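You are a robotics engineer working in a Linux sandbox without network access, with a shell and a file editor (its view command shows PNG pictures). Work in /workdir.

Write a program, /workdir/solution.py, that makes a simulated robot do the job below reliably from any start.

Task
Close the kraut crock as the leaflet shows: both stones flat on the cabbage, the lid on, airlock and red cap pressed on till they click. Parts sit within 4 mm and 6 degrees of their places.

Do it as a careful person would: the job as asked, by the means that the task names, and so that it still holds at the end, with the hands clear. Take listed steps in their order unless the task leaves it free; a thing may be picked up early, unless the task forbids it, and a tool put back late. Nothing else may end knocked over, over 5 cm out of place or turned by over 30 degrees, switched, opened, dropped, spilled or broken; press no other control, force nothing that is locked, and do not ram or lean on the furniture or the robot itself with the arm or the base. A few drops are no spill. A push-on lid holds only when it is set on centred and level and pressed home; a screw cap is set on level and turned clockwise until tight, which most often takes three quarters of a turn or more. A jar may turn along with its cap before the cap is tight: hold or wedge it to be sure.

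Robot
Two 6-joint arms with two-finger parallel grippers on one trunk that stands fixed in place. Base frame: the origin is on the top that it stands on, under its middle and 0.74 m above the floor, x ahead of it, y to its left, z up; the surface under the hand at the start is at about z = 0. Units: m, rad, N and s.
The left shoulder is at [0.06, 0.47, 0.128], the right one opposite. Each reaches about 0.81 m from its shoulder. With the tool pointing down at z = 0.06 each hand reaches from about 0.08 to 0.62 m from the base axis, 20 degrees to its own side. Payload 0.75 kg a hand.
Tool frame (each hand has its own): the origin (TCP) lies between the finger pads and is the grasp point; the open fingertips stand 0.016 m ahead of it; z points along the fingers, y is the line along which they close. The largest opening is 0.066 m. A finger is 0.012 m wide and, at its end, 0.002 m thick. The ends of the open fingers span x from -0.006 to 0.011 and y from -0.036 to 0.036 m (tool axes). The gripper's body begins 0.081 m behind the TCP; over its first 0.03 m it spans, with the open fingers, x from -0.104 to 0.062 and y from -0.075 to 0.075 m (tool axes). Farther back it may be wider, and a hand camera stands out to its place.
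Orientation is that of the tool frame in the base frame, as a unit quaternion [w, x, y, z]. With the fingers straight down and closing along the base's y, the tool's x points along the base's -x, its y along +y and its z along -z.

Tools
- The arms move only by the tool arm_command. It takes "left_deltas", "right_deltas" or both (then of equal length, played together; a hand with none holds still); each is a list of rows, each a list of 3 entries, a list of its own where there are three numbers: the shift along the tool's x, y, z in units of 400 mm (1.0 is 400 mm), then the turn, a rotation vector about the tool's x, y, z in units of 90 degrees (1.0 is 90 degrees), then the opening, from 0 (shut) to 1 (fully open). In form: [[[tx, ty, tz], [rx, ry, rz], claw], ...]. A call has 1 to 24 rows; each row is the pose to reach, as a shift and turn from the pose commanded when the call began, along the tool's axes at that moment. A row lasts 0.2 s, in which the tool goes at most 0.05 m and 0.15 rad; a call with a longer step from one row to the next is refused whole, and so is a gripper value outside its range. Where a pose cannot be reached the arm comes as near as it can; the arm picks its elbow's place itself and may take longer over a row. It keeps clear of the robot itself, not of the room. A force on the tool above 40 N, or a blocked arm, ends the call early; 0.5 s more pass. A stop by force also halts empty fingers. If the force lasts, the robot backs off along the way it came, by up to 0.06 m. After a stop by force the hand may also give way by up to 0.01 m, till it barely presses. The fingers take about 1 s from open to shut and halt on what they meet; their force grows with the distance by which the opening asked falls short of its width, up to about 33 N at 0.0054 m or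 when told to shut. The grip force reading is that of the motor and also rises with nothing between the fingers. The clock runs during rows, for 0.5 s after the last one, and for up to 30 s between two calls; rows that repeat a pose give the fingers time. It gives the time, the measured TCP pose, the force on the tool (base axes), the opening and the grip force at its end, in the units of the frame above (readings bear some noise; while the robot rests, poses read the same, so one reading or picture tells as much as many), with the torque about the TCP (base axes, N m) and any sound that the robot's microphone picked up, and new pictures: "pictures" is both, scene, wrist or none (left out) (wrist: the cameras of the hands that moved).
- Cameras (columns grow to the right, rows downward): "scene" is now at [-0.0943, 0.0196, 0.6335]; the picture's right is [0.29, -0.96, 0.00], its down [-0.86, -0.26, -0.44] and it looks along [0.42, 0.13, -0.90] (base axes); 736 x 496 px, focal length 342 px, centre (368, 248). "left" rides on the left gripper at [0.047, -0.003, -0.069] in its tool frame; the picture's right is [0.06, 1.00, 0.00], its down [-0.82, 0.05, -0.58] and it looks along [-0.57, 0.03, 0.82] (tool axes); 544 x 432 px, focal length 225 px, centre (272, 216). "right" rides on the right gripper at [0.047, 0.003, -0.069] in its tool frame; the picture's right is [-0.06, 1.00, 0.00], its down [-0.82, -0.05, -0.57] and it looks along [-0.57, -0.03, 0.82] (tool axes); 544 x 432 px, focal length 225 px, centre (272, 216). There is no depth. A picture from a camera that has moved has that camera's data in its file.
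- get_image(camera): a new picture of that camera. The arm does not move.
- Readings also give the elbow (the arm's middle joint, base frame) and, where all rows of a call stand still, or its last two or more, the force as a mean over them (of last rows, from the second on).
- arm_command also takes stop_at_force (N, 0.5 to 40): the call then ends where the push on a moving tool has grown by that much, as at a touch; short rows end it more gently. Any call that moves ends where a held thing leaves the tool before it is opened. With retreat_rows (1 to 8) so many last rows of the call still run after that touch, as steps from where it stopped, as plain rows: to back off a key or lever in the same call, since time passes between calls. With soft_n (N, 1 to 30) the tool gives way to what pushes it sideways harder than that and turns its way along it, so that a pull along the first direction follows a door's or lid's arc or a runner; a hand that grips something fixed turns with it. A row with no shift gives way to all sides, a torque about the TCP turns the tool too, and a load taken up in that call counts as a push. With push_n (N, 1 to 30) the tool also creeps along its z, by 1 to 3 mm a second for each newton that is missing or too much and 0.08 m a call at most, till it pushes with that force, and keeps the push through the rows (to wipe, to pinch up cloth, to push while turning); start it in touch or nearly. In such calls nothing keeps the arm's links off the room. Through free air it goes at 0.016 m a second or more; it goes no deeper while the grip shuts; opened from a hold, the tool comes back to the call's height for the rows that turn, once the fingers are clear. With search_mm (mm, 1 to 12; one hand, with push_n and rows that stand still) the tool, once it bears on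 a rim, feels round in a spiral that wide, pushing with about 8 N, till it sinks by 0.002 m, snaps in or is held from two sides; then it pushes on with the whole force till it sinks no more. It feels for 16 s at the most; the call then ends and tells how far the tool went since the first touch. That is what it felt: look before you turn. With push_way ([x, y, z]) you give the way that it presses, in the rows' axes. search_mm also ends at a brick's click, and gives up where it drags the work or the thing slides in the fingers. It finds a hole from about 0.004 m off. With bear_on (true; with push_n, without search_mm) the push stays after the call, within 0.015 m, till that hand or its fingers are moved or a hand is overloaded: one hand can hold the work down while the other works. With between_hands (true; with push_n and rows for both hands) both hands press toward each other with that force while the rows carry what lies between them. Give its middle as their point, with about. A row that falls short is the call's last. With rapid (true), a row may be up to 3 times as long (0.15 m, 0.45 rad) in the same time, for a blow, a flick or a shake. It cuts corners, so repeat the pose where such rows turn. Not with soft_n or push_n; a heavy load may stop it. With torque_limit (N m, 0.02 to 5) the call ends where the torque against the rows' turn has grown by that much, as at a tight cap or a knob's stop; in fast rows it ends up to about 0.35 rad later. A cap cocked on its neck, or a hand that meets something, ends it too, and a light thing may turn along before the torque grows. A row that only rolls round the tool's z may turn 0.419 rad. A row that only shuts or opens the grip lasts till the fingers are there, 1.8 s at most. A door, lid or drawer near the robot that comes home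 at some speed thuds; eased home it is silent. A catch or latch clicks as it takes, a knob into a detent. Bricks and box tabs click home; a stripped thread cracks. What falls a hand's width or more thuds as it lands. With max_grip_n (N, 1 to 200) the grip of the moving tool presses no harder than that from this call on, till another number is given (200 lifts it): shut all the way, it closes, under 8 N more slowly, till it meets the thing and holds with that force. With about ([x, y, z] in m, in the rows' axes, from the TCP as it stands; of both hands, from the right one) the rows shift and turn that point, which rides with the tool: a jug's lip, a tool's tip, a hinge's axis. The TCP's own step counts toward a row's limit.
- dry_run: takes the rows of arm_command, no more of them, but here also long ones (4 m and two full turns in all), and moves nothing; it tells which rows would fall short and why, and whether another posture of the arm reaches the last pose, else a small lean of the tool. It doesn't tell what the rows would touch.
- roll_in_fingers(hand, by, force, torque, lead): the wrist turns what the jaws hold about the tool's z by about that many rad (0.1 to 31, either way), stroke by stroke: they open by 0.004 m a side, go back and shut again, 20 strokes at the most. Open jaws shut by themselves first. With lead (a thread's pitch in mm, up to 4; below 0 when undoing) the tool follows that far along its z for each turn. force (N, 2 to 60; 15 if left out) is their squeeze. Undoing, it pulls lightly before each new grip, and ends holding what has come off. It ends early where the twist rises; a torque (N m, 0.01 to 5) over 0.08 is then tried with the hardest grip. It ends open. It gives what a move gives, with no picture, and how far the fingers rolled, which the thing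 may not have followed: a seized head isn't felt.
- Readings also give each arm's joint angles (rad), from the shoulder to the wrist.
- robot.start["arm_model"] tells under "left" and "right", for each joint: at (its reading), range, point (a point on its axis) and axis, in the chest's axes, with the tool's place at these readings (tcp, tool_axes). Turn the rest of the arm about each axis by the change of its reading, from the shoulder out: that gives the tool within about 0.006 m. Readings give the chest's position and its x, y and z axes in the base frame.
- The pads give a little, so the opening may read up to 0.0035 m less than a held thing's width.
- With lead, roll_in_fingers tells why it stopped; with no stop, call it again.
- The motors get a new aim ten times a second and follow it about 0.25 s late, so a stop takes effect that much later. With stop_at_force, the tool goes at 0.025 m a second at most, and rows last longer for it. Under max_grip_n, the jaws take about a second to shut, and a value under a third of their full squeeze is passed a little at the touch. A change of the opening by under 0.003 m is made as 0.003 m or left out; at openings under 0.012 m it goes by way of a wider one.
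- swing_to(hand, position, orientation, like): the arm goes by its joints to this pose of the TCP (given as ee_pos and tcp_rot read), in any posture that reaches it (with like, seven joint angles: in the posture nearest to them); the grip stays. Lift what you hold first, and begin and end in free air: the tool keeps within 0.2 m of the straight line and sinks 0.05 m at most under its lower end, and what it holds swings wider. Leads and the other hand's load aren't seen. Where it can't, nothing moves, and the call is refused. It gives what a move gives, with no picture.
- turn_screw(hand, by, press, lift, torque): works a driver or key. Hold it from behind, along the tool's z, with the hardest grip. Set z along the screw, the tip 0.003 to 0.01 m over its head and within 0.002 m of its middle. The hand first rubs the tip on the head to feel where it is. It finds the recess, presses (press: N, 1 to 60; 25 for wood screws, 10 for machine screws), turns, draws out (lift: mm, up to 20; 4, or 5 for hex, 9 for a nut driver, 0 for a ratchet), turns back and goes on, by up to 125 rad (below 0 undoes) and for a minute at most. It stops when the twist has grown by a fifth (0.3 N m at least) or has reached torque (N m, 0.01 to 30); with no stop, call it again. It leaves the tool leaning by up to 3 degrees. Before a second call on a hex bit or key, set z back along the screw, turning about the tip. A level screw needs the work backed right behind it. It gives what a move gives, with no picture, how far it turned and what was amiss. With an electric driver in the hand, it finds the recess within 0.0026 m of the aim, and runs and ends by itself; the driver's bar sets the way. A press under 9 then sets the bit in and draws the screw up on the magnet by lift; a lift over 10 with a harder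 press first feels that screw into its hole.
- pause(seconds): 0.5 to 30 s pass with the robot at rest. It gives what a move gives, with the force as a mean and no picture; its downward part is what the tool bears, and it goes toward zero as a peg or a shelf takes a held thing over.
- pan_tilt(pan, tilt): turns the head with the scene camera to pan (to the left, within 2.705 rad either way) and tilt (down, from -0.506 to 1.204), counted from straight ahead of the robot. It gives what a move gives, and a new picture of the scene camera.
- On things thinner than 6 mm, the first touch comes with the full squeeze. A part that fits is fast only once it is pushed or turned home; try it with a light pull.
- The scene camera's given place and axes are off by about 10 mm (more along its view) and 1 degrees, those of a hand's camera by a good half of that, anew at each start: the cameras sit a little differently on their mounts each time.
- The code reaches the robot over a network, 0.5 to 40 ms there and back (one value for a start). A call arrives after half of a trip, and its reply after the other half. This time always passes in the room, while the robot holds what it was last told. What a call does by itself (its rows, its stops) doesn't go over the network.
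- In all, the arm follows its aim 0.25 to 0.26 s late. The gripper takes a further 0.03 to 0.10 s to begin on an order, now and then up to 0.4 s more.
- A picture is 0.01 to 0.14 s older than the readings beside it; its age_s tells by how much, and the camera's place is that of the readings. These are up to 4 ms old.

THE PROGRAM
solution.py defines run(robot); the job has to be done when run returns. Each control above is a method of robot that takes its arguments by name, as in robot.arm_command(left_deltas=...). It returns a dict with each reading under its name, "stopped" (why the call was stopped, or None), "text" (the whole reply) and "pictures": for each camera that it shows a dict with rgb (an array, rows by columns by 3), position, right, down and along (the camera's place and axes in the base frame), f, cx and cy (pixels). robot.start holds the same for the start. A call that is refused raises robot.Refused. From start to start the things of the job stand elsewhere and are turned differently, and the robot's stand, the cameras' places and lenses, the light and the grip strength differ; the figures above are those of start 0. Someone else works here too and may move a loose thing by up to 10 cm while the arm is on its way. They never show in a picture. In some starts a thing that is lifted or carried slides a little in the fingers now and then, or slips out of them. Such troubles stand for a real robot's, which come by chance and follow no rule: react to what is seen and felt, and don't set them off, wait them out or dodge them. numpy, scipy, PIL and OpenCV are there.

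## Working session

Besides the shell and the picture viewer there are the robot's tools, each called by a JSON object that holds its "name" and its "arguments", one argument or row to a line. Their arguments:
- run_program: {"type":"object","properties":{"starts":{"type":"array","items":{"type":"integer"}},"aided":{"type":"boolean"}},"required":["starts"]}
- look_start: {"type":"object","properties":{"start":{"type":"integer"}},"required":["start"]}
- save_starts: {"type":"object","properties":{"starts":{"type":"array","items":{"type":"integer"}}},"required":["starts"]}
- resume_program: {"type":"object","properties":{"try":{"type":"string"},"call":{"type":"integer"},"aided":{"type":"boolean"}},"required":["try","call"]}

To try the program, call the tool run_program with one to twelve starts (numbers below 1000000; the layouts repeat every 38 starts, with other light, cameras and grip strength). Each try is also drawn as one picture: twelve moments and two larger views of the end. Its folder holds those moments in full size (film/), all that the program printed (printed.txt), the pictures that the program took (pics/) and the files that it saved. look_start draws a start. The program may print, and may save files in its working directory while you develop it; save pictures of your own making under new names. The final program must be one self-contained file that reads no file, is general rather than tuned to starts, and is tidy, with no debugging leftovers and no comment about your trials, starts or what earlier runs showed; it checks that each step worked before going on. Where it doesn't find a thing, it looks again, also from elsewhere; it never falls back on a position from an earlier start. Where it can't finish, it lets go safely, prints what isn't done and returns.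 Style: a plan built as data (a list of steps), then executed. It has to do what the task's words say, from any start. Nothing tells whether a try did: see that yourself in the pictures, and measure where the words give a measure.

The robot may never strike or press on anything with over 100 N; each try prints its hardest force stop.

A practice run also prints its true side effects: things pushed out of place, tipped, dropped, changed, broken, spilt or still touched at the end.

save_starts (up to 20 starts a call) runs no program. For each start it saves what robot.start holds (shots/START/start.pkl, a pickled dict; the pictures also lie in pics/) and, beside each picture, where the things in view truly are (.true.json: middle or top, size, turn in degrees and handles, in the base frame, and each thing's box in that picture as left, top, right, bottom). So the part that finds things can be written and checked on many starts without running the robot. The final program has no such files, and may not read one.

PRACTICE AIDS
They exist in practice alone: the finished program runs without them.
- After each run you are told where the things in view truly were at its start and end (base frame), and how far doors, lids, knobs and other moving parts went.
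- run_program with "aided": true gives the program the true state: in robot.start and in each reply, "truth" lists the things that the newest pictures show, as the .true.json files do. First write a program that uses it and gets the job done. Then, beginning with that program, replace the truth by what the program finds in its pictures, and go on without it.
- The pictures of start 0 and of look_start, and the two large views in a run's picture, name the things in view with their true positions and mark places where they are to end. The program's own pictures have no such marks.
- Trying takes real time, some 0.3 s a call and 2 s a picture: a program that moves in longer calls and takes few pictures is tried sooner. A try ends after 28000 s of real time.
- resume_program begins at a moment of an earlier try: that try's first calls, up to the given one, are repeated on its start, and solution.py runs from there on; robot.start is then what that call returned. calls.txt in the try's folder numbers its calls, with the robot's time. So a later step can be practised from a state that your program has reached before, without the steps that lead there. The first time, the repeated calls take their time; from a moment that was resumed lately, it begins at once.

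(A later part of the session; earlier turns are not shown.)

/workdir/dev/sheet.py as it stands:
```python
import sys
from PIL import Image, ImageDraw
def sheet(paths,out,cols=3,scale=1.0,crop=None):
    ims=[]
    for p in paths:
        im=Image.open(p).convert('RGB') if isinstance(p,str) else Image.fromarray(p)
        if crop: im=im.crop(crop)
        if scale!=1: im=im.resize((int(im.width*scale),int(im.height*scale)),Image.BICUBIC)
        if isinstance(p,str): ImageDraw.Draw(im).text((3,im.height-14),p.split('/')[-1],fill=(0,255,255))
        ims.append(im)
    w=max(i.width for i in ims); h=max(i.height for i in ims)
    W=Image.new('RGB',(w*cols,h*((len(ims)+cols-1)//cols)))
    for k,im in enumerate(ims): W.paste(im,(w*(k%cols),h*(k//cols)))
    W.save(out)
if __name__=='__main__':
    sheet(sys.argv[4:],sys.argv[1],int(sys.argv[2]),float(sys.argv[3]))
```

```bash
cd /workdir/dev; cat src/c_fit.py; cat load.py; cat kin0.py
```

```text
# ---------------------------------------------------------------- fitting a shape to a picture

RAY_STEPS = np.r_[np.geomspace(0.6, 8, 10), np.arange(10, 260, 3.0)] * MM
WAYS = 8


def camera_frame(picture):
    left, _, right = np.linalg.svd(np.array([picture['right'], picture['down'], picture['along']]).T)
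    return pose(left @ right, picture['position'])


def sample(image, pixels):
    pixels = pixels.astype(np.float32)
    return cv2.remap(image, pixels[..., 0], pixels[..., 1], cv2.INTER_LINEAR, borderMode=cv2.BORDER_REPLICATE)


class Sight:
    """One picture with its lens, its edges and the part of it that is hidden."""

    def __init__(self, picture, darks_only=False):
        self.rgb = np.asarray(picture['rgb'])
        self.focal, self.middle = picture['f'], np.array([picture['cx'], picture['cy']]) - 0.5
        self.told = camera_frame(picture)
        self.smooth = cv2.GaussianBlur(self.rgb.astype(np.float32), (0, 0), 0.7)
        red, green, blue = cv2.split(self.smooth)
        grey = (red + green + blue) / 3
        self.level = cv2.GaussianBlur(grey, (0, 0), 4) + 40
        self.tone = np.dstack([grey, 1.2 * (red - green), green - blue])
        if darks_only:
            self.tone = np.dstack([0.3 * np.clip(red, 45, 190), 0 * red, 0 * red])
        self.hidden = np.zeros(grey.shape, bool)
        self._ridges = {}

    def pixels(self, points):
        return self.middle + self.focal * points[..., :2] / np.maximum(points[..., 2:], 1e-3)

    def shows(self, pixels):
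        rows, columns = self.hidden.shape
        inside = ((pixels > 3) & (pixels < [columns - 4, rows - 4])).all(-1)
        inside[inside] = ~self.hidden[pixels[inside][:, 1].astype(int), pixels[inside][:, 0].astype(int)]
        return inside

    def _thin_edges(self):
        gx, gy = (cv2.Sobel(self.tone, -1, *order, scale=1 / 8) for order in ((1, 0), (0, 1)))
        xx, yy, xy = (cv2.GaussianBlur(product.sum(2), (0, 0), 0.6) for product in (gx * gx, gy * gy, gx * gy))
        angle = 0.5 * np.arctan2(2 * xy, xx - yy)
        strength = np.sqrt(np.hypot(xx - yy, 2 * xy))
        grid = np.dstack(np.meshgrid(np.arange(angle.shape[1]), np.arange(angle.shape[0])))
        across = np.dstack([np.cos(angle), np.sin(angle)])
        crest = strength >= np.maximum(sample(strength, grid + across), sample(strength, grid - across))
        weight = crest * np.tanh(np.maximum(strength / self.level - 0.01, 0) / 0.05)
        return [(weight * np.maximum(np.cos(2 * (angle - way * np.pi / WAYS)), 0) ** 6).astype(np.float32)
                for way in range(WAYS)]

    def ridges(self, blur):
        """How near an edge of each direction lies to each pixel, from 0 to 1."""
        if 0 not in self._ridges:
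            self._ridges[0] = self._thin_edges()
        if blur not in self._ridges:
            maps = np.tanh(np.array([cv2.GaussianBlur(thin, (0, 0), blur) for thin in self._ridges[0]]) * 3 * blur)
            maps[:, self.hidden] = maps[:, [0, -1]] = maps[:, :, [0, -1]] = 0.25
            self._ridges[blur] = maps
        return self._ridges[blur]

    def nearest_edges(self, pixels, normals, reach):
        """For each point, the offset along its normal to the edge there, and how clear that edge is."""
        steps = np.arange(-reach - 1, reach + 1.01, 0.5)
        line = pixels[:, None] + normals[:, None] * steps[None, :, None]
        along = (normals[:, ::-1] * [-1.5, 1.5])[:, None]
        tones = sum(sample(self.tone, line + side * along) for side in (-1, 0, 1)) / 3
        slope = np.linalg.norm(tones[:, 2:] - tones[:, :-2], axis=2) / sample(self.level, pixels[:, None])
        peak = (slope[:, 1:-1] > slope[:, :-2]) & (slope[:, 1:-1] >= slope[:, 2:])
        merit = peak * np.tanh(slope[:, 1:-1] / 0.1) * np.exp(-(steps[2:-2] / reach) ** 2)
        best = merit.argmax(1)
        before, top, after = (slope[np.arange(len(best)), best + k] for k in range(3))
        offset = steps[best + 2] + 0.25 * np.clip((before - after) / (before - 2 * top + after - 1e-9), -1, 1)
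        return offset, peak.any(1) * np.clip((top - 0.012) / 0.04, 0, 1)


def unscreened(points, screens):
    """Which points (camera frame) no screen hides; screens are (shape, frame) pairs."""
    length = np.linalg.norm(points, axis=1, keepdims=True)
    rays = points[:, None] * (1 - np.minimum(RAY_STEPS / length, 1))[..., None]
    clear = np.ones(len(points), bool)
    for shape, frame in screens:
        clear &= ~shape.contains(apply(inv(frame), rays)).any(1)
    return clear


class Outline:
    """The edge points of a shape that a camera can see, and how a twist of the shape moves them."""

    def __init__(self, sight, shape, frame, screens, margin=0):
        points, ways = shape.edges(inv(frame)[:3, 3], 5 * max(frame[2, 3], 0.07) / sight.focal)
        points, ways = apply(frame, points), ways @ frame[:3, :3].T
        pixels = sight.pixels(points)
        keep = (abs(pixels - sight.middle) < sight.middle + margin).all(1) if margin else sight.shows(pixels)
        keep &= points[:, 2] > 0.02
        keep[keep] = unscreened(points[keep], [(shape, frame), *screens])
        self.points, self.pixels = points[keep], pixels[keep]
        self.normals = unit(sight.pixels(self.points + 1e-4 * ways[keep]) - self.pixels)[:, ::-1] * [1, -1]
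        self.levers = self.points - frame[:3, 3]
        depth = self.points[:, 2:]
        slant = -(self.normals * self.points[:, :2]).sum(1, keepdims=True) / depth
        push = np.hstack([self.normals, slant]) * sight.focal / depth
        self.jacobian = np.hstack([push, np.cross(self.levers, push)])

    def scores(self, sight, twists, blur):
        pick = slice(None, None, 1 + len(self.points) // 160)
        moves = np.concatenate([np.broadcast_to(np.eye(3)[:, None], (3, len(self.points[pick]), 3)),
                                np.cross(np.eye(3)[:, None], self.levers[pick])]).reshape(6, -1)
        points = self.points[pick] + (twists @ moves).reshape(len(twists), -1, 3)
        ridges = sight.ridges(blur)
        column, row = np.clip(sight.pixels(points) + 0.5, 0, np.array(ridges.shape[:0:-1]) - 1).astype(int).T
        way = np.round(np.arctan2(self.normals[pick, 1], self.normals[pick, 0]) * WAYS / np.pi).astype(int) % WAYS
        return ridges[way[:, None], row, column].mean(0)


class Match:
    """A fitted frame, the share of the outline that lies on edges, and what the edges tell about the twist."""

    def __init__(self, frame, quality=0.0, count=0, information=None, pull=None):
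        self.frame, self.quality, self.count, self.information, self.pull = frame, quality, count, information, pull


def root(covariance):
    values, vectors = np.linalg.eigh(covariance)
    return vectors * np.sqrt(np.maximum(values, 0))


def polish(sight, shape, frame, guess, stiffness, screens):
    for reach in (3, 2, 1.5, 1.5):
        outline = Outline(sight, shape, frame, screens)
        if len(outline.points) < 12:
            return Match(frame)
        offset, clarity = sight.nearest_edges(outline.pixels, outline.normals, reach)
        trust = 1 / (0.35 ** 2 * max(1, len(offset) / 40))
        step = np.zeros(6)
        for scale in (reach, reach / 1.5, reach / 2, reach / 2):
            weight = clarity * trust / (1 + ((offset - outline.jacobian @ step) / scale) ** 2) ** 2
            information = outline.jacobian.T @ (outline.jacobian * weight[:, None])
            pull = outline.jacobian.T @ (weight * offset)
            step = np.linalg.solve(information + stiffness, pull + stiffness @ twist_between(frame, guess))
        frame = nudged(frame, step)
    quality = np.mean(np.sqrt(clarity) * np.exp(-((offset - outline.jacobian @ step) / 0.9) ** 2))
    return Match(frame, quality, len(offset), information, pull - information @ step)


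def fit(sight, shape, guess, spread, screens=()):
    """The frame of the shape (camera axes) near guess, whose twist has the covariance spread."""
    random = np.random.default_rng(0)
    spread = spread + np.diag([(0.1 * MM) ** 2] * 3 + [(0.05 * DEG) ** 2] * 3)
    stiffness = np.linalg.inv(spread)
    outline = Outline(sight, shape, guess, screens, margin=15)
    if len(outline.points) < 12:
        return Match(guess)
    motion = outline.jacobian.T @ outline.jacobian / len(outline.points)
    play = np.sqrt(np.trace(motion @ spread))
    blurs = [blur for blur in (6, 4, 2.5, 1.5) if blur < play / 1.5] + [1]

    def merit(twists, blur):
        return outline.scores(sight, twists, blur) - 0.006 * ((twists @ stiffness) * twists).sum(1)

    twists = random.normal(size=(int(np.clip(400 * play, 400, 6000)), 6)) @ root(spread).T * 1.3
    twists = twists[np.argsort(-merit(twists, blurs[0]))]
    seeds = []
    while len(seeds) < 10 and len(twists):
        seeds.append(twists[0])
        apart = twists - twists[0]
        twists = twists[((apart @ motion) * apart).sum(1) > (1.2 * blurs[0]) ** 2]
    seeds = np.array(seeds)
    for blur in np.repeat(blurs, 3):
        steps = random.normal(size=(80, 6)) @ root(np.linalg.inv(2 * stiffness + 5 * motion / blur ** 2)).T
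        trials = seeds[:, None] + steps * np.linspace(0, 1.5, 80)[:, None]
        merits = merit(trials.reshape(-1, 6), blur).reshape(len(seeds), -1)
        seeds = trials[np.arange(len(seeds)), merits.argmax(1)]
    matches = [polish(sight, shape, nudged(guess, seed), guess, stiffness, screens)
               for seed in seeds[np.argsort(-merits.max(1))[:3]]]

    def worth(match):
        twist = twist_between(guess, match.frame)
        return match.quality - 0.004 * twist @ stiffness @ twist

    return max(matches, key=worth)

import glob,pickle,time,sys
for _f in sorted(glob.glob('/workdir/dev/src/*.py')): exec(compile(open(_f).read(),_f,'exec'))
from sheet import sheet
np.set_printoptions(linewidth=200,suppress=True,precision=3)
U6=np.array([MM]*3+[DEG]*3)
def qR(q): return Rotation.from_quat([q[1],q[2],q[3],q[0]]).as_matrix()
def told_tool(r,h): return pose(qR(r[h+'_tcp_rot']),r[h+'_ee_pos'])
def draw(sight,items,c=None,half=None,size=500):
    M=np.array([[1.,0,0],[0,1,0]]); im=sight.rgb.copy()
    if c is not None:
        s=size/(2*half); M=np.array([[s,0,size/2-s*c[0]],[0,s,size/2-s*c[1]]]); im=cv2.warpAffine(im,M,(size,size),flags=cv2.INTER_CUBIC)
    for k,(sh,fr) in enumerate(items):
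        o=Outline(sight,sh,fr,[x for j,x in enumerate(items) if j!=k])
        for u,v in o.pixels@M[:,:2].T+M[:,2]: cv2.circle(im,(int(round(u)),int(round(v))),1,(0,255,255) if k%2==0 else (0,80,255),-1)
    return im
def camspread(frame,st,sr):
    G=np.eye(6); p=frame[:3,3]; G[:3,3:]=np.array([[0,p[2],-p[1]],[-p[2],0,p[0]],[p[1],-p[0],0]])
    return G@np.diag([st**2]*3+[sr**2]*3)@G.T
def mount_of(r,h):
    si=Sight(r['pictures'][h],True); g=inv(si.told)@told_tool(r,h)
    return fit(si,Fingers(r[h+'_opening']),g,camspread(g,5*MM,.45*DEG)).frame
def hand_sight(r,h,tool):
    si=Sight(r['pictures'][h]); si.hidden=Fingers(r[h+'_opening']).shadow(si,tool); return si
def true_frame(t):
    c=np.array(t['centre']); y=t['yaw']*DEG; n=t['name']
    if n=='weight stone':
        R=rot(EZ*(y+np.pi/2+STONE_FLIP)); return pose(R,c-R@[0,.035,0]-EZ*.017)
    if n=='airlock':
        a=-heading(y); R=np.array([np.cross(EZ,a),EZ,a]).T; return pose(R,c-a*.038)
    return pose(None,[c[0],c[1],t['foot_top_z'][0]])
STONE_FLIP=-np.pi/2
def shape_bundle(obs,make,par,sched=(2.5,2,1.5,1.5,1.5),fixed=()):
    """obs: list of [sight,frame]"""
    free=[k for k in par if k not in fixed]; nf=len(free); par=dict(par)
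    for reach in sched:
        sh=make(par); sh2=[make({**par,k:par[k]+.002}) for k in free]; H=np.eye(nf)/1.5**2; g=np.zeros(nf); keep=[]; Q=[]
        for ob in obs:
            si,fr=ob; o=Outline(si,sh,fr,[]); eye=inv(fr)[:3,3]; sp=5*max(fr[2,3],.07)/si.focal
            A=apply(fr,sh.edges(eye,sp)[0]); idx=[int(np.argmin(np.abs(A-p).sum(1))) for p in o.points]
            Js=np.zeros((len(idx),nf))
            for j,s2 in enumerate(sh2):
                B=apply(fr,s2.edges(eye,sp)[0])
                if len(B)==len(A): Js[:,j]=((si.pixels(B[idx])-o.pixels)*o.normals).sum(1)/.002
            Js[abs(Js)>20]=0
            off,cl=si.nearest_edges(o.pixels,o.normals,reach); w=cl/(1+(off/(reach/1.5))**2)**2/.35**2; Q.append(np.mean(np.sqrt(cl)*np.exp(-(off/.9)**2)))
            Jp=o.jacobian; Hp=np.linalg.inv(Jp.T@(Jp*w[:,None])+np.diag([1e4]*3+[1e3]*3)); C=Js.T@(Jp*w[:,None])
            H+=Js.T@(Js*w[:,None])-C@Hp@C.T; gp=Jp.T@(w*off); g+=Js.T@(w*off)-C@Hp@gp; keep.append((Hp,C,gp))
        d=np.linalg.solve(H,g)
        for j,k in enumerate(free): par[k]+=d[j]
        for ob,(Hp,C,gp) in zip(obs,keep): ob[1]=nudged(ob[1],Hp@(gp-C.T@d))
    sd=np.sqrt(np.diag(np.linalg.inv(H)))
    print(' '.join(f'{k}={par[k]:.2f}({sd[j]:.2f})' for j,k in enumerate(free)),'q',np.round(np.percentile(Q,[0,25,50,100]),2))
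    return par
UPPER, CRANK, FORE, HAND = 0.30594, 0.19740, 0.300, 0.1997
LINK_TO_TOOL=np.array([[0,0,1.],[0,1,0],[-1,0,0]])
LIM=np.array([[-3.054,3.054],[-1.815,1.222],[0.25,3.107],[-3.054,3.054],[-1.833,2.199],[-3.054,3.054]])
def side(h): return 1. if h=='right' else -1.
def shoulder(h): return np.array([0.06,-0.47*side(h),0.128])
def fk(h,q,full=False):
    s=side(h); R1=rv([0,0,s*q[0]]); R2=R1@rv([0,q[1],0]); R3=R2@rv([0,q[2]-np.pi/2,0]); R4=R3@rv([s*q[3],0,0]); R5=R4@rv([0,q[4],0]); R6=R5@rv([s*q[5],0,0])
    S=shoulder(h); E=S+R2@[0.06,0,0.3]; W=E+R3[:,0]*FORE; T=T_(R6@LINK_TO_TOOL,W+R6[:,0]*HAND)
    if full: return T,np.array([S,S,E,W,W,W]),np.array([[0,0,s],R1[:,1],R1[:,1],s*R3[:,0],R4[:,1],s*R6[:,0]])
    return T
def ik(h,T,near=None):
    s=side(h); d=T[:3,3]-HAND*T[:3,2]-shoulder(h); r=np.hypot(*d[:2]); D=np.linalg.norm(d)
    c=(D*D-UPPER**2-FORE**2)/(2*UPPER*FORE)
    if abs(c)>1: return None
    b=np.arccos(c); a=np.arctan2(r,d[2])-np.arctan2(FORE*np.sin(b),UPPER+FORE*np.cos(b))
    q=[s*np.arctan2(d[1],d[0]),a-CRANK,b+CRANK]
    M=(rv([0,0,s*q[0]])@rv([0,q[1]+q[2]-np.pi/2,0])).T@T[:3,:3]@LINK_TO_TOOL.T
    out=[]
    for g in (1,-1):
        out.append(np.array(q+[s*np.arctan2(g*M[1,0],-g*M[2,0]),g*np.arccos(np.clip(M[0,0],-1,1)),s*np.arctan2(g*M[0,1],g*M[0,2])]))
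    return min(out,key=lambda q:abs(q[3]) if near is None else np.abs(q-near).sum())
def joints(r,h): return np.delete(np.array(r[h+'_joint angles']),2)
def inlim(q,m=0.1): return q is not None and (q>LIM[:,0]+m).all() and (q<LIM[:,1]-m).all()
```

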